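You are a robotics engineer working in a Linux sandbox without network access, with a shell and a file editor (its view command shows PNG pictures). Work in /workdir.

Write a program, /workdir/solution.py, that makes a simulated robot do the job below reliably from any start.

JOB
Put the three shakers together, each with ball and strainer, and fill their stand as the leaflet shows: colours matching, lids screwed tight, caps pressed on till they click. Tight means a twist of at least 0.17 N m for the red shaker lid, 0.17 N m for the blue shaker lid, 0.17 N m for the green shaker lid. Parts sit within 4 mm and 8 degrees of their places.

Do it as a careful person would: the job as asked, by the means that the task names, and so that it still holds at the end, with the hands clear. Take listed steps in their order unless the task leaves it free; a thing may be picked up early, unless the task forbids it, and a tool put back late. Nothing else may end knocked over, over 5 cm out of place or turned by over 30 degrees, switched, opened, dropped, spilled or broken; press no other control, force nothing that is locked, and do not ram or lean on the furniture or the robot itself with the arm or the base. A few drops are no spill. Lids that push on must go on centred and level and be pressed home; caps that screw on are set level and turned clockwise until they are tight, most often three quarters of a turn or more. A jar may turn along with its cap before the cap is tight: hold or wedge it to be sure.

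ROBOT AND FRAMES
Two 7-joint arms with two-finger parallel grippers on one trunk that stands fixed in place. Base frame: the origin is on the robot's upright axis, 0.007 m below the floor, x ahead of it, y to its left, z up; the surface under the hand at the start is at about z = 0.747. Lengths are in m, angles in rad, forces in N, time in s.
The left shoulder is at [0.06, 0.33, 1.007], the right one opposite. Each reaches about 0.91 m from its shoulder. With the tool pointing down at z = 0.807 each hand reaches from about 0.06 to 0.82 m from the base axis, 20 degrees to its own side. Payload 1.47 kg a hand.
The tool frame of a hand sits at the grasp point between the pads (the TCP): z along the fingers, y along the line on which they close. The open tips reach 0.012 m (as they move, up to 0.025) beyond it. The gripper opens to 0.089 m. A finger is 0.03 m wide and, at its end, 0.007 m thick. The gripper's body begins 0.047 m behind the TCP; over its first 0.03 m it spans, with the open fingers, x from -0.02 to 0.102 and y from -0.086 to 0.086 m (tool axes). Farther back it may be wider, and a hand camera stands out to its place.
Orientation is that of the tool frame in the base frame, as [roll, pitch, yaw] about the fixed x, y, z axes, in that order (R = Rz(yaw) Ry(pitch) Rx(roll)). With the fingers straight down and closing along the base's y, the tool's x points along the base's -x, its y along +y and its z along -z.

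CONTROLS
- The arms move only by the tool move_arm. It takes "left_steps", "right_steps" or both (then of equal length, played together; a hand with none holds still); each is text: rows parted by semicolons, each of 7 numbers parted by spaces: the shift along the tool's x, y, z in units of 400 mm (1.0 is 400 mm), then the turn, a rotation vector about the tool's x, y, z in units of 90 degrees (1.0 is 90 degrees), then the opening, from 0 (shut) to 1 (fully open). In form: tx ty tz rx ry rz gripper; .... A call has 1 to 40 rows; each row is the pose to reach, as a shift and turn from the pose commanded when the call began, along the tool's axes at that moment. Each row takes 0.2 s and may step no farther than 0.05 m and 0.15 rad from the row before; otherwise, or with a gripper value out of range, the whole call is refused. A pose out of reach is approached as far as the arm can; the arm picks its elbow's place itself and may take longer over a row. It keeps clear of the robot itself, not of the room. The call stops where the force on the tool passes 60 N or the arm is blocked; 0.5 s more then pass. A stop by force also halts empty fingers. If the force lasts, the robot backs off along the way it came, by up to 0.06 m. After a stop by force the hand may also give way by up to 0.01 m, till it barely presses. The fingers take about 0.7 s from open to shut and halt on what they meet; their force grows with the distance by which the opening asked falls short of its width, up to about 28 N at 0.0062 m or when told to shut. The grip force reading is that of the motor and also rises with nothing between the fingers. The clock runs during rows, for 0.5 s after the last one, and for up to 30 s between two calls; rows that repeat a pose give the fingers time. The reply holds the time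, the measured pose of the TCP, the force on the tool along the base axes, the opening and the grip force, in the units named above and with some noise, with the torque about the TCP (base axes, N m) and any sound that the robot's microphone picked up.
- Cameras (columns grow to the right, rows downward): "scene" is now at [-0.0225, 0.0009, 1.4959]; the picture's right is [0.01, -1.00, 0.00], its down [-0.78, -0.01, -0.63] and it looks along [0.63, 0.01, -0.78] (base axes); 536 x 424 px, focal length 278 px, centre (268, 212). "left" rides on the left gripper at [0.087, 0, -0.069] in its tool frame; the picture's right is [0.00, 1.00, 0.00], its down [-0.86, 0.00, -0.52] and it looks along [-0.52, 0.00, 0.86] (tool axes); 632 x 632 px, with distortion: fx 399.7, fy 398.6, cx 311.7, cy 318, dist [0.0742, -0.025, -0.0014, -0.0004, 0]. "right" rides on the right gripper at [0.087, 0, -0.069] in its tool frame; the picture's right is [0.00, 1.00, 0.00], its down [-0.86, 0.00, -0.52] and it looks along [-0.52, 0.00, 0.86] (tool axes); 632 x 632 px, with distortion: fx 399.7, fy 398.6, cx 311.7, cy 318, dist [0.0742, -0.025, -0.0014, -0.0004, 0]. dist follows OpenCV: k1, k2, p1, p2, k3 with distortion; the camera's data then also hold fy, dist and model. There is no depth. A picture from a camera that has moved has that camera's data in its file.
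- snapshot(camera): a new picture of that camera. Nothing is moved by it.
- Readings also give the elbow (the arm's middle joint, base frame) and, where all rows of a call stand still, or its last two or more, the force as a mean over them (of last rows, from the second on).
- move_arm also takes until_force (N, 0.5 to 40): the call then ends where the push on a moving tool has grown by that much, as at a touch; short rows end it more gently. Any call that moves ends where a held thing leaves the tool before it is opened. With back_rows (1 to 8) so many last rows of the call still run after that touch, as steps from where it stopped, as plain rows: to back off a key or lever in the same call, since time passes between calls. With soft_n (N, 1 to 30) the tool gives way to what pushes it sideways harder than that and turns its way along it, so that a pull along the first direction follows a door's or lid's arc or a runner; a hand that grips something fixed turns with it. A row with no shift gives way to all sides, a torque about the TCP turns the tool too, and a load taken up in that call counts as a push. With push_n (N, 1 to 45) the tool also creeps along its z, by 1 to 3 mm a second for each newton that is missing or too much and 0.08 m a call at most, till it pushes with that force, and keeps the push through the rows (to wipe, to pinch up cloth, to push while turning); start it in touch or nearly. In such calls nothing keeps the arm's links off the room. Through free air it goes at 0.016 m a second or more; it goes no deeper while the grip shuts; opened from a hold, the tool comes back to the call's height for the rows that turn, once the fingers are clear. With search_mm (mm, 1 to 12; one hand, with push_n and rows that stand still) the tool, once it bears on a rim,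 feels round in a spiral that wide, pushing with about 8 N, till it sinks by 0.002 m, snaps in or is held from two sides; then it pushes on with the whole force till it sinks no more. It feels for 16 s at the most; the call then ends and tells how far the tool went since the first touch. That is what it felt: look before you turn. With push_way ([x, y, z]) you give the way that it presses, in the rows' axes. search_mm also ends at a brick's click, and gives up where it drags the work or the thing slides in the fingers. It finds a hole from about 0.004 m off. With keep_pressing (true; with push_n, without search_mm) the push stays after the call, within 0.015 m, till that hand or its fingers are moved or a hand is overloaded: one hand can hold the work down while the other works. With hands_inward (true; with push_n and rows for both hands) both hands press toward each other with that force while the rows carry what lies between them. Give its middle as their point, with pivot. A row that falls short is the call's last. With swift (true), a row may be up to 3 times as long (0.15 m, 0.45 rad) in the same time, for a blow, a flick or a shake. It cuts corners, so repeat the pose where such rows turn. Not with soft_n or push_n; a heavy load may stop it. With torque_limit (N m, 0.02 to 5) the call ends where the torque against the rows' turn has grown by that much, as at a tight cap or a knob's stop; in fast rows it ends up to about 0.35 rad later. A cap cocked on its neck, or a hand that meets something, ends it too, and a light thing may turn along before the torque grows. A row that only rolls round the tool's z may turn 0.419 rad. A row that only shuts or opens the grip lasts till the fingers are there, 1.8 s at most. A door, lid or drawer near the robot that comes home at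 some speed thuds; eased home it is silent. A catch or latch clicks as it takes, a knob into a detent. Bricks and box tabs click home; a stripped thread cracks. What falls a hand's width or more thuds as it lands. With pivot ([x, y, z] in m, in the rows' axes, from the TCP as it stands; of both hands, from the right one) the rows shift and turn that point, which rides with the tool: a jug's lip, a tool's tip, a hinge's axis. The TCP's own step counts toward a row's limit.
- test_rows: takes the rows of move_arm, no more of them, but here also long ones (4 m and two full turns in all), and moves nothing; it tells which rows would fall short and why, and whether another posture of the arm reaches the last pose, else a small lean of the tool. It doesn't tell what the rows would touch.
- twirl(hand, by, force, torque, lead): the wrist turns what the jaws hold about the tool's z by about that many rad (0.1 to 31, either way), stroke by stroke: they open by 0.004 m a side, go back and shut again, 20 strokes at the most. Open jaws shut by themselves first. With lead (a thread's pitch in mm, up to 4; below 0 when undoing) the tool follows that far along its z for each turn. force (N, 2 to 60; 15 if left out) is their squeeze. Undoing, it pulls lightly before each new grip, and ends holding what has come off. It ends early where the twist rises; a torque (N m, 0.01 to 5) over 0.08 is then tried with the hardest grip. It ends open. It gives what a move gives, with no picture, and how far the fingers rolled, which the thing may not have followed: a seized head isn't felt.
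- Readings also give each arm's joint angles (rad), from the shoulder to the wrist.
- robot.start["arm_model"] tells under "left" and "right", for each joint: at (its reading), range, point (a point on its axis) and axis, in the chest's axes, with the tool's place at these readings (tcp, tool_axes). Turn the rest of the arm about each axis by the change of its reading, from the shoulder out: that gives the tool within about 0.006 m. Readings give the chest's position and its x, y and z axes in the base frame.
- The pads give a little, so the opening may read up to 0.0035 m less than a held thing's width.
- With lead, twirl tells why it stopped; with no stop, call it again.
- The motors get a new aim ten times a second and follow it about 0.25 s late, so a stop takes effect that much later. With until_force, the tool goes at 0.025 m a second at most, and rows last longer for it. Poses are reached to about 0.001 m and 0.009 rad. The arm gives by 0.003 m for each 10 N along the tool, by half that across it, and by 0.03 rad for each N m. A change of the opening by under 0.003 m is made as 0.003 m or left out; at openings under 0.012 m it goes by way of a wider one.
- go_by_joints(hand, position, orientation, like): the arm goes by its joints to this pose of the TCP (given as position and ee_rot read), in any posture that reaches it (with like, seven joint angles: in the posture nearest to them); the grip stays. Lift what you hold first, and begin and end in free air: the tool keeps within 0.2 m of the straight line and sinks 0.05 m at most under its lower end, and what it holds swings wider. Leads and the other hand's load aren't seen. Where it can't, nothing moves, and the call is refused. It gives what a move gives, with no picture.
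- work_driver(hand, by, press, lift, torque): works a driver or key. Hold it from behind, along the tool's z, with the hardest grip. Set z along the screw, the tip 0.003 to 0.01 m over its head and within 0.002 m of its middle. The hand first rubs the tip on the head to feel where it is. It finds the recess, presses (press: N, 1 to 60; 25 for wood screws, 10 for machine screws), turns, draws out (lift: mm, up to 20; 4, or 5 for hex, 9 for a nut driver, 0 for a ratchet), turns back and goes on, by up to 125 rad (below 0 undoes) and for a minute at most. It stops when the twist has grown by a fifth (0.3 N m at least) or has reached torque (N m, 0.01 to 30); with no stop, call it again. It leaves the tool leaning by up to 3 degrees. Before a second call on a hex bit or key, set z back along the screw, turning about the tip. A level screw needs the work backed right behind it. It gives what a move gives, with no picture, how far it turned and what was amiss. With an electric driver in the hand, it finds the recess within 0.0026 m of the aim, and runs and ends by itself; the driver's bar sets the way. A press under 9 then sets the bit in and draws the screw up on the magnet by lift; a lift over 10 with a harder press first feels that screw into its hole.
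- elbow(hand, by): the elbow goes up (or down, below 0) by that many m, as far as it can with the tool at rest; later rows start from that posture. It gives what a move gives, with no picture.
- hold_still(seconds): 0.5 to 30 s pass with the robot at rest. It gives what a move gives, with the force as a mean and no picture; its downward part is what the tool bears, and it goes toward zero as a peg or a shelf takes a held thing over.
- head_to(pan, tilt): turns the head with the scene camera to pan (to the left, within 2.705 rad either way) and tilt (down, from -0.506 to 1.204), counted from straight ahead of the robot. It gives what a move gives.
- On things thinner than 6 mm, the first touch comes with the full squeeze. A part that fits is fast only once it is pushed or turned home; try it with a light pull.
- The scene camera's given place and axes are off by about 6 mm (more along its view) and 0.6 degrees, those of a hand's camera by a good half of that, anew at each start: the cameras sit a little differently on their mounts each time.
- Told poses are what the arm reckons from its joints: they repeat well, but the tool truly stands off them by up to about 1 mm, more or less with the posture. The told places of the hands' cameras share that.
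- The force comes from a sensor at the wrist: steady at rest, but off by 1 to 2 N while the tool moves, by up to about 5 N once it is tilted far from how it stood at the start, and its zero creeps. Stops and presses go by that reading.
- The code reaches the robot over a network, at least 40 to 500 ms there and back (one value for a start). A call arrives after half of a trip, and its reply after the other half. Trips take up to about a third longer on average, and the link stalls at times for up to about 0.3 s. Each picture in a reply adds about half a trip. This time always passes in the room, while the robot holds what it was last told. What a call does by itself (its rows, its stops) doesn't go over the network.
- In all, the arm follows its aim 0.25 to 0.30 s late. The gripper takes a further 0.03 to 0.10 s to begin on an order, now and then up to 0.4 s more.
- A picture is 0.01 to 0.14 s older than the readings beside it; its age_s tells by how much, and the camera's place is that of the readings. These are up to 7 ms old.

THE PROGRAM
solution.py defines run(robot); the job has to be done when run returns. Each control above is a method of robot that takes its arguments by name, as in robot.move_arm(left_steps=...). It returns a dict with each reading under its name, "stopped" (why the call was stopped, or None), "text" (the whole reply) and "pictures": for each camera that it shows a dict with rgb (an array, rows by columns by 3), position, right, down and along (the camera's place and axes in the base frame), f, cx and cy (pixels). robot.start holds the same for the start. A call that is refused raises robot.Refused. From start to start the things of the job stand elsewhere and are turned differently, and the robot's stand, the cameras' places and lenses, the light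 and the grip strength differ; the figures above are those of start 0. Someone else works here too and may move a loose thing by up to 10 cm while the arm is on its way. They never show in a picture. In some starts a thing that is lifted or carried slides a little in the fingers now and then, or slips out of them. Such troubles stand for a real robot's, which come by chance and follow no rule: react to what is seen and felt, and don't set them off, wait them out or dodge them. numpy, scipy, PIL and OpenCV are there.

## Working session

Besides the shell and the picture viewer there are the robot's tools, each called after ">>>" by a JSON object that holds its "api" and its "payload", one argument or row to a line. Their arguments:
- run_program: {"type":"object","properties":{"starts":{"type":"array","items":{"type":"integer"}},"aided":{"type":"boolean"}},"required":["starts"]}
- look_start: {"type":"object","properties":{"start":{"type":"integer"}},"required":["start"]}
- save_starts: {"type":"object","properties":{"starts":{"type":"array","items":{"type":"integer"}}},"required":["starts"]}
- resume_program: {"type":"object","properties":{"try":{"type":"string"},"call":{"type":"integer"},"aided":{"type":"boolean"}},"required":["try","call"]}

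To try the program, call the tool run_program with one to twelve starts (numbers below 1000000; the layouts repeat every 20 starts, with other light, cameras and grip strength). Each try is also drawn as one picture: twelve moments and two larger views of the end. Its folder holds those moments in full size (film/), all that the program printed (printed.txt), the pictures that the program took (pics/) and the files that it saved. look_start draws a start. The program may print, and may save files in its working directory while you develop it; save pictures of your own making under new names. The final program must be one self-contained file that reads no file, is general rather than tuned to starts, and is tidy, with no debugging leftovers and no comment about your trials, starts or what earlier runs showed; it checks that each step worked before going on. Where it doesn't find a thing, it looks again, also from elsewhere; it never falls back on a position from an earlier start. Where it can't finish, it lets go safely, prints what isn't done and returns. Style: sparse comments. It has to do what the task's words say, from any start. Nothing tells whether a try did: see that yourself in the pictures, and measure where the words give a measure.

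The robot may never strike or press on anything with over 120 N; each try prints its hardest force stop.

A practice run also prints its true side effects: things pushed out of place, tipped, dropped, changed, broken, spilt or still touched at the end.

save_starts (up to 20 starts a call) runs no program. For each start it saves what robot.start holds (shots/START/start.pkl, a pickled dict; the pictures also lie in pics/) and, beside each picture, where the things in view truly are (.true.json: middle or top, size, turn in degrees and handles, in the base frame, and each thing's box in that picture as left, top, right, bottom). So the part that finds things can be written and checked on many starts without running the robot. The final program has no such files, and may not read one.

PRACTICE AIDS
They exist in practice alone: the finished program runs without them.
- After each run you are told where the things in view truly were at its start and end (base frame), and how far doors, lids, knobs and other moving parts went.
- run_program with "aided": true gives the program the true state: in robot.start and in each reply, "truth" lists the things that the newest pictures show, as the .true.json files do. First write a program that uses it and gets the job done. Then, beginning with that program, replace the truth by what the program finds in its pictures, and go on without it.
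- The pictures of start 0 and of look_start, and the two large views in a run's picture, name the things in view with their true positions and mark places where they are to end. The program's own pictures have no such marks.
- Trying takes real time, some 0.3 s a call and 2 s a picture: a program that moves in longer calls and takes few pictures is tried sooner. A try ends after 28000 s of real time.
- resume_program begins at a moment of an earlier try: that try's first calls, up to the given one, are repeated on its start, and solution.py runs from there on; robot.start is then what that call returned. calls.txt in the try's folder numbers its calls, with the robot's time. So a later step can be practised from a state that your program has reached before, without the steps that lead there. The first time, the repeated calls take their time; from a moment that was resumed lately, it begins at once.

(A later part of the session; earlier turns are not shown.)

```bash
cd /workdir; sed -n 521,1010p solution.py
```

```text
    def close(self, thing, pixels):
        return (np.abs(self.errors(thing)) < max(pixels, 0.0006 / self.view.pixel_size(thing.middle))).sum()


def find_edges(view, thing, reach, others=()):
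    reach = max(2.5, reach / view.pixel_size(thing.middle))
    offsets = np.arange(-np.ceil(reach) - 1.5, np.ceil(reach) + 1.6, 0.5)
    eye, parts, looked = view.eye, [], 0
    axis = np.linspace(thing.foot, thing.at(thing.height), 5)
    others = [other for other in others if other.hides(axis, eye, thing.radius).any()]
    for line, ink in thing.outline(eye):
        points = (line[1:] + line[:-1]) / 2
        world = thing.world(points)
        pixels = view.project(world)
        normals = unit(np.diff(view.project(thing.world(line)), axis=0))[:, ::-1] * (-1, 1)
        strips = pixels[:, None] + offsets[:, None] * normals[:, None]
        shown = sample(view.clear, strips).min(1) > 0.99
        if shown.any():
            shown &= ~thing.hides(world, eye, -0.0005)
            for other in others:
                shown &= ~other.hides(world, eye, 0.002)
        profile = sample(view.ink(ink), strips)
        fall = profile[:, :-2] - profile[:, 2:]
        before, here, after = fall[:, :-2], fall[:, 1:-1], fall[:, 2:]
        merit = here * (here >= before) * (here > after) * np.exp(-0.7 * (offsets[2:-2] / reach) ** 2)
        at = np.arange(len(points)), merit.argmax(1)
        bend = np.maximum(2 * here[at] - before[at] - after[at], 1e-6)
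        shift = offsets[2:-2][at[1]] + 0.25 * (after[at] - before[at]) / bend
        good = shown & (merit[at] > 0.6 + 0.012 * sample(view.ink("white"), pixels)[:, 0])
        parts.append((points[good], normals[good], (pixels + shift[:, None] * normals)[good]))
        looked += shown.sum()
    return Edges(view, *map(np.concatenate, zip(*parts)), looked)


def slopes(function):
    """Derivatives of a function of a small shift and turn."""
    here = function(np.zeros(6))
    return np.stack([(function(step) - here) / 1e-5 for step in np.eye(6) * 1e-5], -1)


def robust_step(jacobian, errors, drift, spread):
    """The step that cancels the errors (pixels), held back by the expected spread of each unknown."""
    step, stiffness = np.zeros(len(spread)), 1 / np.maximum(spread, 1e-7) ** 2
    for scale in (4.0, 2.0, 1.0, 0.6, 0.6):
        weighted = jacobian.T / (1 + ((errors + jacobian @ step) / scale) ** 2)
        step = -np.linalg.solve(weighted @ jacobian + np.diag(stiffness), weighted @ errors + stiffness * drift)
    return step


def fit(views, thing, spread, reach=0.005, others=(), frame=np.eye(3)):
    """Snaps a thing's outline onto the pictures. Gives the thing and the share of the outline that was found."""
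    if thing.kind == "ball":
        near = [view for view in views if gap(view.eye, thing.foot) < SIGHT]
        hits = [hit for view in near for hit in spot_balls(view, thing.foot[2], thing.foot, 0.06)]
        rated = agree(views, [hit for hit in hits if gap(hit[1].foot, thing.foot) < 2 * reach], others)
        return rated[0][::-1] if rated else (thing, 0.0)
    drift, basis = np.zeros(6), np.kron(np.eye(2), frame)
    for share in (1, 0.7, 0.4, 0.2, 0.1):
        found = [find_edges(view, thing, reach * share, others) for view in views]
        views = [edges.view for edges in found if edges.looked] or views[:1]

        def errors(step):
            moved = thing.moved(basis @ step)
            return np.concatenate([edges.errors(moved) for edges in found])

        step = robust_step(slopes(errors), errors(np.zeros(6)), drift, np.array(spread, float))
        thing, drift = thing.moved(basis @ step), drift + step
    close, looked = sum(edges.close(thing, 1.2) for edges in found), sum(edges.looked for edges in found)
    # A load may hide nearly all of the stand, which then has the benefit of the doubt.
    return thing, (close + (thing.kind == "stand") * 0.5 * max(30 - looked, 0)) / max(looked, 30)


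def calibrate(views, things):
    """Adjusts the cameras' mounts, the table's height and the things' places until all views agree."""
    cameras = list(dict.fromkeys(view.camera for view in views))
    marks = [thing for thing in things if thing.kind in ("stand", "lid", "cap", "strainer", "tub")]
    first = 6 * len(cameras)
    spread = np.array(([0.003] * 3 + [0.006] * 3) * len(cameras) + [0.02] * (3 * len(marks) + 1))
    sights = [(i, thing, view) for i, thing in enumerate(marks) for view in views]
    sights += [(None, Fingers("fingers", "black", *view.tool), View(view.picture, view.camera)) for view in views]
    for reach in (0.008, 0.006, 0.004, 0.003, 0.002, 0.001, 0.001):
        rows, errors = [], []
        for i, thing, view in sights:
            if i is None:
                edges = find_edges(view, thing, reach / 2)
            else:
                edges = find_edges(view, thing, reach, set(things) - {thing})
            if len(edges.points) < 20:
                continue
            block, k = np.zeros((len(edges.points), len(spread))), 6 * cameras.index(view.camera)
            block[:, k:k + 6] = slopes(lambda step: edges.errors(thing, step))
            if i is not None:
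                by_thing = slopes(lambda step: edges.errors(thing.moved(step)))
                block[:, first + 3 * i:first + 3 * i + 3] = by_thing[:, (0, 1, 5)] * (1, 1, thing.kind == "stand")
                block[:, -1] = by_thing[:, 2]
            rows.append(block)
            errors.append(edges.errors(thing))
        drift = np.concatenate([camera.mount for camera in cameras] + [np.zeros(len(spread) - first)])
        step = robust_step(np.vstack(rows), np.concatenate(errors), drift, spread)
        for k, camera in enumerate(cameras):
            camera.mount = camera.mount + step[6 * k:6 * k + 6]
        for thing, (x, y, yaw) in zip(marks, step[first:-1].reshape(-1, 3)):
            thing.foot, thing.axes = thing.foot + (x, y, 0), turn(UP * yaw) @ thing.axes
        for thing in things:
            thing.foot = thing.foot + UP * step[-1]
    for view in views:
        view.clear = view.finger_mask()
    return np.median(np.abs(np.concatenate(errors)))


def balance_colours(views, floor):
    """Takes the table for grey."""
    for camera in {view.camera for view in views}:
        own, tones = [view for view in views if view.camera is camera], []
        for view in own:
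            plan = Plan(view, floor, (0.56, 0.0), 0.16, 0.004)
            tones.append(sample(view.picture["rgb"], plan.pixels)[plan.clear] + 1.0)
        tones = np.vstack(tones)
        camera.gains = np.median(tones.mean(1, keepdims=True) / tones, axis=0).astype(np.float32)
        for view in own:
            view.inks.clear()


def match_from_above(views, shapes, z, band, others=()):
    """The shapes, shifted to where their silhouettes at the height z fit their colour in all views, best first."""
    ink, cover, count, found = {"tub": "pale", "strainer": "mesh"}.get(shapes[0].kind, shapes[0].colour), 0, 0, []
    for view in views:
        plan = Plan(view, z, (0.66, 0.0), 0.8, 0.003)
        cover, count = cover + np.clip(plan.share(ink) / 0.3 - 0.5, 0, 1), count + plan.clear
    cover = cover / np.maximum(count, 1)
    free = np.min([other.distance(plan.points) > 0.008 for other in others] + [cover >= 0], axis=0)
    for shape in shapes:
        cells = (shape.skin() - shape.middle)[:, :2] / plan.step
        n = int(np.abs(cells).max()) + band + 2
        hull = cv2.convexHull(np.round(16 * (cells + n)).astype(np.int32))
        mask = cv2.fillConvexPoly(np.zeros((2 * n + 1,) * 2, np.uint8), hull, 1, shift=4)
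        inside, around = mask - cv2.erode(mask, disc(band)), cv2.dilate(mask, disc(band)) - mask
        score = cv2.filter2D(cover, -1, inside / inside.sum() - around / around.sum()) * free
        found += [(s, replace(shape, foot=shape.foot + (p - shape.middle) * (1, 1, 0)))
                  for s, p in plan.peaks(score, 0.2, 0.06)]
    return sorted(found, key=lambda hit: -hit[0])


def spot_fallen(views, thing, floor, others):
    """Likely poses of a thing that has fallen onto the table."""
    for lean in RESTS[thing.kind]:
        shape = replace(thing, foot=np.zeros(3), axes=turn((0, lean, 0)))
        yaws = np.radians(np.arange(0, 360, 15 if 0 < lean < 3 else 360))
        shapes = [replace(shape, foot=UP * (floor - shape.bottom), axes=turn(UP * yaw) @ shape.axes) for yaw in yaws]
        hits = match_from_above(views, shapes, shapes[0].middle[2], 3, others)
        hits.sort(key=lambda hit: gap(hit[1].foot, thing.foot) - hit[0])
        yield from (shape for _, shape in hits[:len(yaws) + 2])


def weigh(views, thing, spread, others=()):
    """Fits the thing to the nearest views. Gives how much more of its outline shows than by chance, and the thing."""
    views = sorted(views, key=lambda view: np.linalg.norm(view.eye - thing.middle) - shows(view, thing, ()))[:6]
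    thing, share = fit(views, thing, spread, 0.008, others)
    found = [find_edges(view, thing, 0, others) for view in views]
    return (share > 0.5) * sum(edges.close(thing, 0.8) - 0.35 * edges.looked for edges in found) - 15, thing


def spot_stand(views, floor):
    shapes = [Thing("stand", "wood", UP * floor, turn(UP * yaw)) for yaw in np.radians(np.arange(0, 180, 2))]
    hits = [stand for score, stand in match_from_above(views, shapes, floor + BOXES["stand"][2], 5) if score > 0.45]

    def labels_seen(stand):
        side = [view for view in views if stand.local(view.eye)[1] < -0.1]
        labels = [(colour, corners([HOLES[colour][0]], [-0.045], (0.008, 0.016, 0.024))) for colour in COLOURS]
        return sum(sample(view.ink(colour), view.project(stand.world(points))).sum()
                   for view in side for colour, points in labels)

    return max(hits[0], hits[0].moved(HALF_TURN), key=labels_seen) if hits else None


def spot_leaflet(view, floor):
    """The best match of the leaflet's outline to a bright sheet in the picture."""
    a, b, h = BOXES["leaflet"]
    edge = np.vstack([line[2::5] for line, _ in Thing("leaflet", "white", np.zeros(3)).outline(UP)]) - UP * h
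    inward = -0.007 * np.sign(edge) * (np.abs(edge) > (a - 1e-6, b - 1e-6, 1))
    middles = corners(np.arange(0.6, 1.15, 0.007), np.arange(-0.6, 0.6, 0.007), [floor + b * np.sin(LEAFLET_LEAN)])
    log, best = np.log(view.ink("white") + 8), (0, None)
    for yaw in np.radians(np.arange(-120, -59, 3)):
        axes = turn(UP * yaw) @ turn((LEAFLET_LEAN, 0, 0))
        inner, outer = (sample(log, view.project(middles[:, None] + (edge + s * inward) @ axes.T)) for s in (1, -1))
        score = (np.clip((inner - outer) / 0.25, -1, 1) * (outer > 0)).mean(1)
        if score.max() > best[0]:
            best = score.max(), Thing("leaflet", "white", middles[score.argmax()] - h * axes[:, 2], axes)
    return best[1] if best[0] > 0.45 else None


def wire_in(view, cup):
    """How much the brightness varies on the cup's floor, seen from above."""
    light = Plan(view, cup.foot[2] + 0.021, cup.foot, 0.011, 0.0005).light
    return light.std() / (light.mean() + 6)


def shows(view, thing, others):
    points = thing.world(circle(thing.radius, thing.height / 2, n=9))
    hidden = sum(other.hides(points, view.eye, 0.0) for other in others)
    framed = np.all(sample(view.clear, view.project(points)) > 0.99)
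    return gap(view.eye, thing.foot) < SIGHT and framed and not np.any(hidden)


def agree(views, hits, others):
    """Merges the hits of several views and rates each place by the views that should show it, best first."""
    hits = [(score, thing) for score, thing in hits
            if all(other.distance(thing.middle) > thing.radius * 0.85 for other in others)]
    rated = []
    while hits:
        groups = [[hit for hit in hits if gap(hit[1].foot, thing.foot) < 0.012] for _, thing in hits]
        group = max(groups, key=lambda g: sum(score for score, _ in g))
        hits = [hit for hit in hits if hit not in group]
        thing = replace(group[0][1], foot=np.median([t.foot for _, t in group], axis=0))
        chances = max(2, len(group), sum(shows(view, thing, others) for view in views))
        rated.append((sum(score for score, _ in group) / min(chances + 1, len(views)), thing))
    return sorted(rated, key=lambda hit: -hit[0])


@dataclass
class Pose:
    """A tool pose with level jaws: the fingers lean outward by the tilt, in the direction of the yaw."""
    place: np.ndarray
    yaw: float = 0.0
    tilt: float = 0.0

    @property
    def axes(self):
        c, s, ct, st = np.cos(self.yaw), np.sin(self.yaw), np.cos(self.tilt), np.sin(self.tilt)
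        return np.array([[c * ct, s, c * st], [s * ct, -c, s * st], [st, 0, -ct]])

    @property
    def ahead(self):
        return np.array([np.cos(self.yaw), np.sin(self.yaw), 0.0])

    def shifted(self, by):
        return replace(self, place=self.place + by)

    def towards(self, end, step, swing):
        """Even steps from here to the end pose."""
        way, yaw, tilt = end.place - self.place, end.yaw - self.yaw, end.tilt - self.tilt
        n = 1 + int(max(np.linalg.norm(way) / step, np.hypot(yaw, tilt) / swing))
        return [Pose(self.place + s * way, self.yaw + s * yaw, self.tilt + s * tilt) for s in np.arange(1, n + 1) / n]


def grip_pose(thing, yaw, tilt, grip=None):
    width, height, depth = grip or thing.grip
    lowest = thing.bottom + FINGER_ROOM / (1 + thing.fallen) + depth * np.cos(tilt) + 0.015 * abs(np.sin(tilt))
    pose = Pose(thing.at(height), yaw, tilt)
    return pose.shifted(pose.axes[:, 2] * (depth - tip_length(width)) + UP * max(0, lowest - pose.place[2]))


def eye_pose(eye, yaw, tilt):
    pose = Pose(np.array(eye, float), yaw, tilt)
    return pose.shifted(-pose.axes @ CAMERA)


@cache
def hand_points(width):
    y, tip = width / 2, tip_length(width)
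    blocks = (((-0.015, 0.015), (y, y + 0.007), (tip - 0.012, tip), 0.008),
              ((-0.015, 0.015), (y, y + 0.014), (tip - 0.042, tip - 0.012), 0.015),
              ((-0.015, 0.015), (y, y + 0.021), (tip - 0.06, tip - 0.042), 0.015),
              ((-0.02, 0.02), (0.01, y + 0.043), (-0.085, -0.047), 0.02),
              ((-0.055, 0.04), (0.012, 0.052), (-0.325, -0.077), 0.026),
              ((0.02, 0.112), (0.008, 0.025), (-0.11, -0.053), 0.02))
    half = np.vstack([corners(*(np.linspace(a, b, 2 + int((b - a) / step - 0.01)) for a, b in spans))
                      for *spans, step in blocks])
    return np.vstack([half, half * (1, -1, 1)])


class Link:
    """The robot and its latest readings."""

    def __init__(self, robot):
        self.robot, self.reply = robot, robot.start

    def ask(self, control, **arguments):
        try:
            return getattr(self.robot, control)(**arguments)
        except self.robot.Refused as refusal:
            raise Trouble(f"{control} was refused ({refusal})") from None

    def move(self, control, **arguments):
        self.reply = self.ask(control, **arguments)
        return self.reply

    def picture(self, camera):
        return self.ask("snapshot", camera=camera)["pictures"][camera]


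class Hand:
    def __init__(self, link, name):
        self.link, self.name, self.side = link, name, SIDES[name]
        self.shoulder = np.array([0.06, 0.33 * self.side, 1.007])
        self.home = Pose(np.array([0.3, 0.5 * self.side, 1.1]))
        self.camera = Camera()
        self.opening = OPEN
        self.load = self.in_hand = self.aim = self.pose = None
        self.heard = ""
        self.sync(self.roll)

    def reading(self, name):
        return np.array(self.link.reply[f"{self.name}_{name}"], float)

    def sync(self, yaw):
        """Takes the measured pose for the commanded one, with the full turns of this yaw."""
        place, axes = self.aim = self.tool
        measured = np.arctan2(axes[0, 1], -axes[1, 1])
        self.pose = Pose(place, yaw + wrap(measured - yaw), np.arctan2(axes[2, 0], -axes[2, 2]))

    @property
    def roll(self):
        return self.side * self.reading("joint angles")[6]

    @property
    def tool(self):
        return self.reading("position"), Rotation.from_euler("xyz", self.reading("ee_rot")).as_matrix()

    @property
    def links(self):
        """Points inside the wrist and the forearm, from the joint angles."""
        model, joints = self.link.robot.start["arm_model"][self.name], []
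        axes, shift = np.eye(3), np.array(self.link.robot.start["chest position"])
        for point, axis, angle in zip(model["point"], model["axis"], self.reading("joint angles") - model["at"]):
            joints.append((axes @ point + shift, self.side * axes @ axis))
            axes = axes @ turn(np.multiply(axis, angle))
            shift = joints[-1][0] - axes @ point
        (_, back), (wrist, outward) = joints[4:6]
        return wrist + FOREARM @ (back, outward)

    def take(self, thing):
        """Notes where the thing sits in the fingers."""
        place, axes = self.tool
        self.heard = ""
        self.load, self.in_hand = thing, replace(thing, foot=(thing.foot - place) @ axes, axes=axes.T @ thing.axes)

    def carrying(self, foot, yaw, lean=0.0):
        """The pose that holds the load with its foot at this place, upright or leaning back."""
        axis = self.in_hand.axes[:, 2]
        pose = Pose(foot, yaw, MID_TILT + wrap(np.arctan2(axis[0], -axis[2]) - MID_TILT) + lean)
        return pose.shifted(-pose.axes @ self.in_hand.foot)

    def look(self):
        return View(self.link.picture(self.name), self.camera, self.tool, float(self.reading("width")))

    def play(self, poses, **options):
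        place, axes = self.aim
        rows = np.array([(*(pose.place - place) @ axes / 0.4, *rotvec_of(axes.T @ pose.axes) / (np.pi / 2))
                         for pose in poses])
        parts = 1 + int(max(np.linalg.norm(rows[0, :3]) / 0.12, np.linalg.norm(rows[0, 3:]) / 0.094))
        rows = np.vstack([np.outer(np.arange(1, parts) / parts, rows[0]), rows])
        steps = ";".join(" ".join(f"{value:.6f}" for value in (*row, min(self.opening / OPEN, 1.0))) for row in rows)
        reply = self.link.move("move_arm", **{f"{self.name}_steps": steps}, **options)
        place, axes = self.tool
        self.pose = poses[-1]
        self.heard += reply["text"].partition("heard:")[2].partition("\n")[0]
        miss = place - self.pose.place, rotvec_of(axes @ self.pose.axes.T)
        arrived = not reply["stopped"] and np.linalg.norm(miss[0]) < 0.005 and np.linalg.norm(miss[1]) < 0.05
        if arrived:
            # Each call lands with its own small error, so only a part of the miss belongs to the aim.
            self.aim = self.pose.place + 0.4 * miss[0], turn(0.4 * miss[1]) @ self.pose.axes
        else:
            reached = min(poses, key=lambda pose: np.linalg.norm(pose.place - place) + np.linalg.norm(pose.axes - axes))
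            self.sync(reached.yaw)
        if self.load:
            self.load.foot, self.load.axes = place + axes @ self.in_hand.foot, axes @ self.in_hand.axes
            if self.reading("width") < self.load.grip[0] - 0.007:
                lost, self.load = self.load, None
                raise Trouble(f"the {lost} slipped out of the fingers")
        return arrived

    def follow(self, path, step=0.035, swing=0.13, **options):
        """Moves through the poses and tells whether it got to the last."""
        poses = [pose for start, end in zip([self.pose] + path, path) for pose in start.towards(end, step, swing)]
        poses.append(path[-1])
        count = min(38, int(2.8 / swing))
        return all(self.play(poses[i:i + count], **options) for i in range(0, len(poses), count))

    def go(self, *path, **options):
        if not self.follow(list(path), **options):
            raise Trouble(f"the {self.name} arm fell short ({self.link.reply['stopped'] or 'out of reach'})")

    def lower(self, pose, step=0.005):
        """Sinks towards the pose until it touches something. Gives the height that is left."""
        for _ in range(4):
            before = self.pose.place[2]
            arrived = self.follow([pose], step=step, swing=0.07, until_force=3 + 200 * step)
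            if arrived or before - self.pose.place[2] < 0.0015 or self.pose.place[2] - pose.place[2] < 0.005:
                break
        return self.tool[0][2] - pose.place[2]

    def screw(self, by, torque):
        """Turns what is between the jaws clockwise, stroke by stroke. Tells whether the twist rose to the torque."""
        offset = self.pose.yaw - self.roll
        reply = self.link.move("twirl", hand=self.name, by=by, lead=PITCH * 1000, torque=torque, force=20)
        self.sync(offset + self.roll)
        return "torque" in (reply["stopped"] or "")

    @property
    def twisted(self):
        shoulder, forearm, wrist = self.reading("joint angles")[[0, 4, 5]]
        return shoulder > 1.5 or abs(forearm) > 1.8 or wrist < 0

    def unwind(self):
        """Brings the arm, at home, back into its usual posture, if need be by way of a place nearby."""
        turned = Rotation.from_matrix(self.home.axes).as_euler("xyz").tolist()
        for shift in ((0, 0, 0), (0.12, 0, 0.06), (0.1, -0.15, 0.12), (0, 0.08, 0.15)):
            if np.abs(self.reading("joint angles") - REST).max() > 0.6:
                with suppress(Trouble):
                    place = self.home.place + np.multiply(shift, (1, self.side, 1))
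                    self.link.move("go_by_joints", hand=self.name, position=place.tolist(), orientation=turned,
                                   like=list(REST))
                    self.sync(0.0)
                    self.go(self.home)

    def raise_elbow(self, height):
        by = height - self.reading("elbow")[2]
        if by > 0.01:
            self.link.move("elbow", hand=self.name, by=float(by))
            self.aim = self.tool

    def jaws(self, opening):
        self.opening = opening
        self.play([self.pose] * 4)
        return float(self.reading("width"))

    def bearing(self, place):
        return np.arctan2(place[1] - self.shoulder[1], place[0] - self.shoulder[0])

    def wrist(self, pose):
        along = pose.axes[:, 2]
        flange = pose.place - 0.247 * along
        back = self.shoulder - flange
        return flange + 0.076 * unit(back - along * (back @ along))

    def slack(self, pose):
        """How much farther the arm could stretch, or fold. The upper arm doesn't swing inward of straight ahead."""
        way = self.wrist(pose) - self.shoulder
        stretch, inward = np.linalg.norm(way), max(0.11, 0.09 * way[0] - self.side * way[1])
        along = np.sqrt(max(stretch ** 2 - inward ** 2, 0))
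        return min(0.338 - np.hypot(along - 0.293, inward - 0.0525), stretch - 0.17)

    def within_reach(self, pose):
        for _ in range(60):
            if self.slack(pose) >= 0:
                break
            inward = unit((self.shoulder - pose.place) * (1, 1, 0))
            pose = pose.shifted(0.004 * np.sign(gap(self.wrist(pose), self.shoulder) - 0.3) * inward)
        return pose

    def clearance(self, pose, width, obstacles, load=None):
        points = hand_points(round(float(min(width, OPEN)), 3))
        if load:
            points = np.vstack([points, load.skin()])
        points = points @ pose.axes.T + pose.place
        wrist = self.wrist(pose)
        back = unit(self.shoulder + UP * 0.1 - wrist)
        ways = np.outer((0, 0.06, 0.12, 0.18), back), np.outer((-0.07, -0.14), pose.axes[:, 2])
        hanging = pose.place - pose.axes @ (0.076 * (pose.tilt < 1.5), 0, 0.247)
        inward = self.side * np.cross(UP, back)
        forearm = np.vstack([wrist + np.vstack(ways) - 0.025 * inward, wrist + 0.02 * inward, hanging])
        spine = pose.place - np.outer((0.04, 0.13, 0.22), pose.axes[:, 2])
        room = 0.1
        for thing in obstacles:
            rough = thing.distance(np.vstack([forearm, spine, points[-1]]))
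            room = min(room, rough[:8].min() - 0.065, thing.distance(points).min() if rough[8:].min() < 0.16 else room)
        return room

    def route(self, end, obstacles):
        """The lowest way to the pose that keeps clear of things."""
        load = self.in_hand if self.load else None
        width = self.reading("width") if load else max(self.opening, self.reading("width"))
        wanted = min(0.025, *(0.8 * self.clearance(pose, width, obstacles, load) for pose in (self.pose, end)))
        low, best = max(self.pose.place[2], end.place[2]), (-1.0, None)
        for z in np.arange(low, max(low, 1.12) + 0.05, 0.04):
            turns = [self.pose] + [pose.shifted(UP * (z - pose.place[2])) for pose in (self.pose, end)] + [end]
            legs = [[self.within_reach(pose) for pose in a.towards(b, 0.034, 0.125)] for a, b in zip(turns, turns[1:])]
            room = min(self.clearance(pose, width, obstacles, load) for leg in legs for pose in leg)
            if room > best[0]:
                best = room, [pose for leg in legs for pose in leg + leg[-1:]] + [end]
            if room >= wanted:
                break
        if best[0] < min(0.003, wanted - 0.003):
            raise Trouble(f"there is no clear way for the {self.name} hand")
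        return best[1]

    def best_yaw(self, thing, tilt, room, obstacles, budget):
        """The cost and yaw of the best grip on the thing with this tilt, with the jaws opened by room."""
```

```bash
cd /workdir; sed -n 1011,1400p solution.py
```

```text
        bearing, best = self.bearing(thing.foot), (np.inf, None)
        offs = [(off, 0.0) for off in sorted(np.arange(-11, 12) * 0.2, key=abs)]
        if thing.fallen and thing.lean < 3:
            righting = np.arctan2(thing.axes[1, 2], thing.axes[0, 2]) + np.pi * (tilt > MID_TILT) - bearing
            offs = [(wrap(righting), 0.0), (wrap(righting + np.pi), AWKWARD)]
        for off, cost in offs:
            cost += abs(off) * (0.15 + 0.4 * abs(tilt))
            if cost >= min(budget, best[0]) or abs(off) * max(abs(tilt), 0.45) > 1.1:
                continue
            pose = grip_pose(thing, bearing + off, tilt)
            slack = min(self.slack(pose), self.slack(pose.shifted(UP * HOVER)))
            if slack > 0:
                clear = self.clearance(pose, thing.grip[0] + room, obstacles)
                cost += 12 * max(0, 0.03 - slack) + (max(0, 0.026 - clear) / 0.018) ** 2
                if clear > 0.005 and cost < best[0]:
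                    best = cost, pose.yaw
        return best


def seated(thing, base):
    """The thing as it would sit in the stand, on a cup, or at the place of a stand-in of its own kind."""
    if base.kind == "stand":
        foot = base.world(np.array([HOLES[thing.colour][0], 0, HOLE_FLOOR]))
    else:
        foot = base.at(0 if base.kind == thing.kind else SEATS[thing.kind])
    return Thing(thing.kind, thing.colour, foot)


class Table:
    """The things on the table, each where it was last seen."""

    def __init__(self):
        self.floor = 0.745
        self.things, self.lookalikes = [], []
        self.area = None
        self.complete = self.ready = False

    def get(self, kind, colour=None):
        colours = colour, "white", "wire", "wood"
        return [thing for thing in self.things if thing.kind == kind and thing.colour in colours]

    def vessel(self, colour):
        return next(thing for thing in self.things if thing.colour == colour and thing.height > 0.1)

    def pack(self, vessel, part):
        self.things.remove(part)
        vessel.contents += (part,)
        vessel.kind = STAGES[len(vessel.contents)]

    def unpack(self, vessel):
        self.things.append(seated(vessel.contents[-1], vessel))
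        vessel.contents = vessel.contents[:-1]
        vessel.kind = "shaker" if vessel.kind == "capped shaker" else "cup"
        return self.things[-1]

    def besides(self, *some):
        return [thing for thing in self.things if thing not in some]

    @property
    def stand(self):
        return self.get("stand")[0]

    @property
    def riders(self):
        return list(filter(self.in_stand, self.things[2:]))

    @contextmanager
    def riding(self):
        """Whatever is in the stand goes along to where the stand is noted meanwhile."""
        places = {thing: self.stand.local(thing.foot) for thing in self.riders}
        try:
            yield
        finally:
            for thing, place in places.items():
                thing.foot = self.stand.world(place)

    def in_lane(self, thing, by, room):
        """Whether the stand would close in on the thing, to less than the room, if it slid by this much."""
        stands = [self.stand.shifted(share * by) for share in np.linspace(0, 1, 6)]
        gaps = [min(stand.distance(thing.skin()).min(), thing.distance(stand.skin()).min()) for stand in stands]
        return min(gaps) < min(room, gaps[0] - 0.0005)

    def bears(self, thing):
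        """Whether the table is known to reach under all of the thing."""
        top = cv2.convexHull(np.vstack([self.area[:, 0], self.things[0].skin()[:, :2]]).astype(np.float32))
        return all(cv2.pointPolygonTest(top, (x, y), True) > -0.04 for x, y, _ in thing.skin())

    def in_stand(self, thing):
        return self.stand.distance(thing.at(0.01)) < 0

    def in_its_hole(self, thing):
        return np.linalg.norm(thing.foot - seated(thing, self.stand).foot) < 0.008 and thing.lean < 0.1

    def is_loose(self, thing):
        return thing.kind in DRUMS and not self.in_stand(thing)

    def stray(self, thing, margin):
        """How far the thing lies outside the area where the parts were laid out, beyond the margin."""
        inside = 0 if self.area is None else cv2.pointPolygonTest(self.area, tuple(thing.foot[:2]), True)
        return max(0, -inside - margin)

    def mark_area(self):
        feet = np.vstack([thing.foot for thing in self.things[1:]] + [self.stand.skin()])
        self.area = cv2.convexHull(feet[:, :2].astype(np.float32))

    def unknown(self, thing):
        """A block that stands for what may lie beyond a part that has strayed far to a side."""
        if abs(thing.foot[1]) < 0.3 or not self.stray(thing, 0.11):
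            return []
        return [Thing("stand", "wood", thing.foot + (0, np.sign(thing.foot[1]) * (thing.radius + 0.058), 0.05))]

    def free_places(self, thing, least=0.02):
        """The thing as it would stand at the free places among the parts, roomy and handy ones first."""
        feet = corners(np.arange(0.3, 0.85, 0.02), np.arange(-0.6, 0.6, 0.02), [self.floor])
        feet = feet[[cv2.pointPolygonTest(self.area, (x, y), False) > 0 for x, y, _ in feet]]
        room = np.min([other.distance(feet + UP * 0.002) for other in self.besides(thing)], axis=0) - thing.radius
        cost = np.linalg.norm(feet[:, :2] - (0.5, 0.0), axis=1) + 6 * np.maximum(0, 0.06 - room)
        return [Thing(thing.kind, thing.colour, feet[i]) for i in np.argsort(cost) if room[i] > least]

    def discover(self, views, overview):
        """Finds all things for the first time, and with them the table's height and the cameras' errors."""
        balance_colours(views, self.floor)
        self.area = None
        self.things = [spot_leaflet(overview, self.floor), spot_stand(views, self.floor)]
        if None in self.things:
            raise Trouble("the stand or the leaflet is not to be seen")
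        kit = [*product(("cup", "lid", "cap"), COLOURS), ("tub", "white")] + [("strainer", "white")] * 3
        self.search(views, [Thing(*part, None) for part in kit], roughly=True)
        if calibrate(views, self.things) > 0.8:
            raise Trouble("the views don't agree")
        self.floor = self.stand.foot[2]
        self.things[0] = fit(views + [overview], self.things[0], TURNING, 0.015, self.things[1:])[0]
        self.take_stock(views)
        self.mark_area()
        self.search(views, [Thing("ball", "wire", None) for _ in COLOURS], roughly=True)
        rated = agree(views, [hit for view in views for hit in spot(view, "ball", self.floor)], self.things)
        self.lookalikes = [thing for score, thing in rated if score > 0.17 and self.stray(thing, FRINGE)]
        self.mark_area()
        self.complete = True

    def confirm(self, views, thing, spread=STANDING, others=None, least=SURE):
        """Looks for a thing at its last place and, if it is there, notes the place anew."""
        spread = TURNING if thing.kind == "stand" or thing.fallen else spread
        others = self.besides(thing) if others is None else others
        seen, share = fit(views, thing, spread, 0.004, others)
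        if share < 0.75:
            seen, share = max((seen, share), fit(views, thing, spread, 0.012, others), key=lambda result: result[1])
        if share > least:
            thing.put(seen)
        return share > least

    def take_stock(self, views, doubtful=()):
        stand = self.stand
        if not self.confirm(views, stand):
            with self.riding():
                stand.put(spot_stand(views, self.floor) or stand)
                if not self.confirm(views, stand):
                    raise Trouble("the stand is not to be seen")
        loose = list(filter(self.is_loose, self.things))
        doubtful = [thing for thing in loose if thing in doubtful or thing.bottom > self.floor + 0.004]
        for ball in self.get("ball"):
            if ball.misses > 2:
                ball.misses = 0
                self.lookalikes.append(replace(ball))
                doubtful.append(ball)
        missing = [thing for thing in self.things[2:] if thing in doubtful
                   or not self.confirm(views, thing, least=0.6 if thing in loose and thing.kind in RESTS else SURE)]
        self.search(views, missing)
        for thing in missing:
            thing.shaken = bool(thing.contents)
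            if thing.kind == "cup":
                self.find_spilt(views, thing)

    def find_spilt(self, views, cup):
        while cup.contents:
            part = self.unpack(cup)
            try:
                self.search(views, [part])
            except Trouble:
                return self.pack(cup, part)

    def search(self, views, missing, roughly=False):
        """Finds things wherever and however they lie; a rough search only finds those that stand on the table."""
        known = self.besides(*missing)

        @cache
        def hits(kind, level):
            return [hit for view in views for hit in spot(view, kind, level, roughly)]

        for thing in missing:
            family = "cup" if thing.kind in ("lid", "cap") else thing.kind
            raised = [] if roughly else hits(family, self.floor + self.stand.height)
            likely = hits(family, self.floor) + [hit for hit in raised if self.stand.distance(hit[1].foot) < 0.002]
            rated = agree(views, [hit for hit in likely if str(hit[1]) == str(thing)], known + self.lookalikes)
            rated = [(score - LIKELY - self.stray(seen, FRINGE), seen) for score, seen in rated]
            if thing.kind in RESTS and not roughly:
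                upright = [seen for _, seen in rated if gap(seen.foot, thing.foot) < 0.65][:3]
                upright += [seated(thing, self.stand)] * (thing.height > 0.08)
                poses = [replace(thing, foot=seen.foot, axes=seen.axes) for seen in upright]
                poses += spot_fallen(views, thing, self.floor, known)
                rated = [weigh(views, pose, TUMBLING, known) for pose in poses]
            rated = [(score, seen) for score, seen in rated if seen.bottom > self.floor - 0.005]
            score, seen = max(rated, key=lambda hit: hit[0], default=(0, None))
            if score > 0:
                level = seen.bottom if seen.bottom > self.floor + 0.005 else self.floor
                thing.put(seen if seen.fallen else Thing(thing.kind, thing.colour, np.array([*seen.middle[:2], level])))
                known.append(thing)
        self.things += [thing for thing in known if thing not in self.things]
        for thing in missing:
            if thing not in known:
                raise Trouble(f"the {thing} is not to be seen")


@dataclass
class Choice:
    hand: Hand
    tilt: float
    yaw_from: float
    yaw_to: float


@dataclass
class Hold:
    """A grip on a cup from the side, and the things that have to make room for screwing its lid on."""
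    hand: Hand
    pose: Pose
    blocking: list


class Mover:
    """Looks at things and carries them about."""

    def __init__(self, robot):
        self.link = Link(robot)
        self.hands = [Hand(self.link, name) for name in SIDES]
        self.table = Table()
        self.tried = []

    def other(self, hand):
        return self.hands[hand is self.hands[0]]

    def wake(self):
        for hand in self.hands:
            raised = hand.pose.shifted(UP * (hand.home.place[2] - hand.pose.place[2]))
            hand.go(raised, raised, replace(hand.home, yaw=raised.yaw / 2), hand.home)
            hand.unwind()

    def park(self, hand):
        if hand.pose is not hand.home:
            if hand.follow(hand.route(hand.home, self.table.besides(hand.load))) or not self.link.reply["stopped"]:
                hand.unwind()
            if gap(hand.pose.place, hand.home.place) > 0.2:
                raise Trouble(f"the {hand.name} arm doesn't get out of the way")

    def travel(self, hand, pose):
        if self.other(hand).opening:
            self.park(self.other(hand))
        for _ in range(2):
            if hand.follow(hand.route(pose, self.table.besides(hand.load))):
                return
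            if self.link.reply["stopped"]:
                break
            if hand.twisted:
                self.park(hand)
        raise Trouble(f"the {hand.name} arm fell short")

    def rise(self, hand, height=HOVER):
        hand.follow([hand.within_reach(hand.pose.shifted(UP * height))], step=0.015)

    def survey(self, *doubtful):
        views = []
        for shift in ((0, 0, 0), (0.06, 0.07, -0.02), (-0.06, -0.09, -0.02)):
            for hand in self.hands:
                self.park(hand)
                hand.opening = OPEN
                for x, y, z, yaw, tilt in SURVEY:
                    eye = (np.array([x, y, z]) + shift) * (1, hand.side, 1)
                    with suppress(Trouble):
                        self.travel(hand, hand.within_reach(eye_pose(eye, yaw * hand.side, tilt)))
                    views.append(hand.look())
                self.park(hand)
            try:
                if self.table.complete:
                    return self.table.take_stock(views, doubtful)
                return self.table.discover(views, View(self.link.picture("scene"), Camera()))
            except Trouble as trouble:
                print(f"{trouble}; looking again")
        raise Trouble("not every part could be found")

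    def sight(self, view, thing):
        """Notes where the thing is now and tells how far off it was."""
        before = thing.foot
        if not self.table.confirm([view], thing):
            thing.misses += 1
            raise Trouble(f"the {thing} is not where it was")
        return gap(before, thing.foot)

    def choose(self, thing, base, obstacles=None, wary=True):
        """The best hand and grip to take the thing to its seat on the base, if there is any."""
        obstacles = [other for other in obstacles or self.table.things if other is not thing]
        unknown = self.table.unknown(thing) if wary else []
        around_thing = [other for other in obstacles + unknown
                        if other.kind in BOXES or gap(other.foot, thing.foot) > 0.012]
        around_seat = [other for other in obstacles if other.kind in BOXES or other is not base]
        least, best = 10.0 + AWKWARD * thing.fallen, None
        most_tilt = 1.0 if thing.fallen else MOST_TILT[thing.kind]
        for tilt, hand in product([tilt for tilt in TILTS if tilt <= most_tilt], self.hands):
            cost = 0.5 * self.tried.count((hand, tilt))
            if thing.fallen:
                cost_to, yaw_to = 2 - 3 * abs(tilt - MID_TILT) + 0.5 * (tilt > MID_TILT), None
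            else:
                cost += 1.5 * abs(tilt) + 0.3 * (tilt < 0)
                cost_to, yaw_to = hand.best_yaw(seated(thing, base), tilt, LET_GO, around_seat, least - cost)
            cost_from, yaw_from = hand.best_yaw(thing, tilt, GAPE, around_thing, least - cost - cost_to)
            if cost + cost_to + cost_from < least:
                least, best = cost + cost_to + cost_from, Choice(hand, tilt, yaw_from, yaw_to)
        return self.choose(thing, base, obstacles, False) if unknown and not best else best

    def can_sink(self, hand, drop):
        """Whether the arm, as it is posed now, can sink by the drop without touching anything."""
        links, margin = hand.links - UP * drop, 0.016 - 0.001 * len(self.tried)
        nearest = min(thing.distance(links).min() for thing in self.table.things)
        room = min(links[:, 2].min() - self.table.floor, nearest - margin)
        return room > LINK_RADIUS + 0.004

    def grasp(self, hand, thing, yaw, tilt, grip=None):
        width = (grip or thing.grip)[0]
        hover = 3 * HOVER if grip is SIDE_GRIP or self.table.unknown(thing) else HOVER
        if hand.twisted or grip is SIDE_GRIP:
            self.park(hand)
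        hand.opening = width + GAPE
        self.travel(hand, grip_pose(thing, yaw, tilt, grip).shifted(UP * hover))
        if grip is SIDE_GRIP:
            hand.raise_elbow(self.table.floor + 0.4)
        self.sight(hand.look(), thing)
        for drop in np.arange(hover, 0.001, -HOVER):
            if not self.can_sink(hand, drop):
                raise Replan(f"the {hand.name} arm has no room")
            if hand.lower(grip_pose(thing, yaw, tilt, grip).shifted(UP * (drop - HOVER))) > 0.004:
                raise Trouble(f"something is in the way at the {thing}")
        from_above = thing.foot
        if self.sight(hand.look(), thing) > (0.008 if thing.kind == "ball" else 0.002):
            hand.go(grip_pose(thing, yaw, tilt, grip))
        else:
            thing.foot = from_above
        if abs(hand.jaws(0) - width) > 0.004:
            thing.misses += 1
            raise Trouble(f"the fingers missed the {thing}")
        thing.misses = 0
        place, axes = hand.tool
        thing.foot = thing.foot + axes[:, 1] * ((place - thing.middle) @ axes[:, 1])
        if thing.kind != "ball":
            self.table.confirm([hand.look()], thing)

    def check_load(self, hand, view, least):
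        """Notes where the load sits now, if it has slid in the fingers by more than the least."""
        thing = hand.load
        if thing.kind not in ("ball", "strainer"):
            place, axes = hand.tool
            swings = np.outer((0, -0.06, 0.06, -0.12, 0.12) if thing.kind == "cup" else 0, axes[:, 1])
            guesses = [thing.moved(np.append(np.cross(swing, thing.middle - place) - UP * slide, swing))
                       for swing, slide in product(swings, (0, 0.008, 0.016, 0.024))]
            fits = [fit([view], guess, SLIDING, 0.006, frame=axes) for guess in guesses]
            seen, share = max(fits, key=lambda result: result[1] + 0.18 * (result is fits[0]))
            if share > SURE and max(np.linalg.norm(seen.at(z) - thing.at(z)) for z in (0, thing.height)) > least:
                thing.put(seen)
                hand.take(thing)

    def set_down(self, hand, base, yaw):
        """Lines the load up over its seat and lowers it until it sits, trying other ways if it catches on a rim."""
        thing = hand.load
        entry = 0.0 if base.kind == thing.kind else base.at(base.height)[2] - seated(thing, base).foot[2]
        beyond = 0.0 if thing.kind == "ball" and entry else 0.006

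        def over_seat(height, ahead=0.0, aside=0.0, dip=0.0):
            return hand.carrying(seated(thing, base).foot + turn(UP * yaw) @ (ahead, aside, height), yaw, dip)

        for attempt, (ahead, aside) in enumerate(NUDGES if entry else NUDGES[:2]):
            self.travel(hand, over_seat(entry + 0.02, -0.05 * (base.kind != "stand" and entry > 0)))
            view = hand.look()
            self.check_load(hand, view, 0.0045 if thing.height > 0.1 and not attempt else 0.0022)
            if entry:
                self.sight(view, base)
            hand.go(*(over_seat(entry + height, ahead, aside) for height in (0.02, 0.02, 0.009)), step=0.015)
            if entry and (thing.kind == "lid" or (attempt and thing.radius > 0.02)):
                pull = 1 if thing.kind == "lid" else -1
                path = [over_seat(entry + height, ahead + pull * shift, aside, dip)
                        for height, shift, dip in np.repeat(HOOK, 2, axis=0)]
                hand.follow(path, step=0.002, swing=0.04, until_force=3)
            above = hand.lower(over_seat(-beyond, ahead, aside), 0.002) - beyond
```

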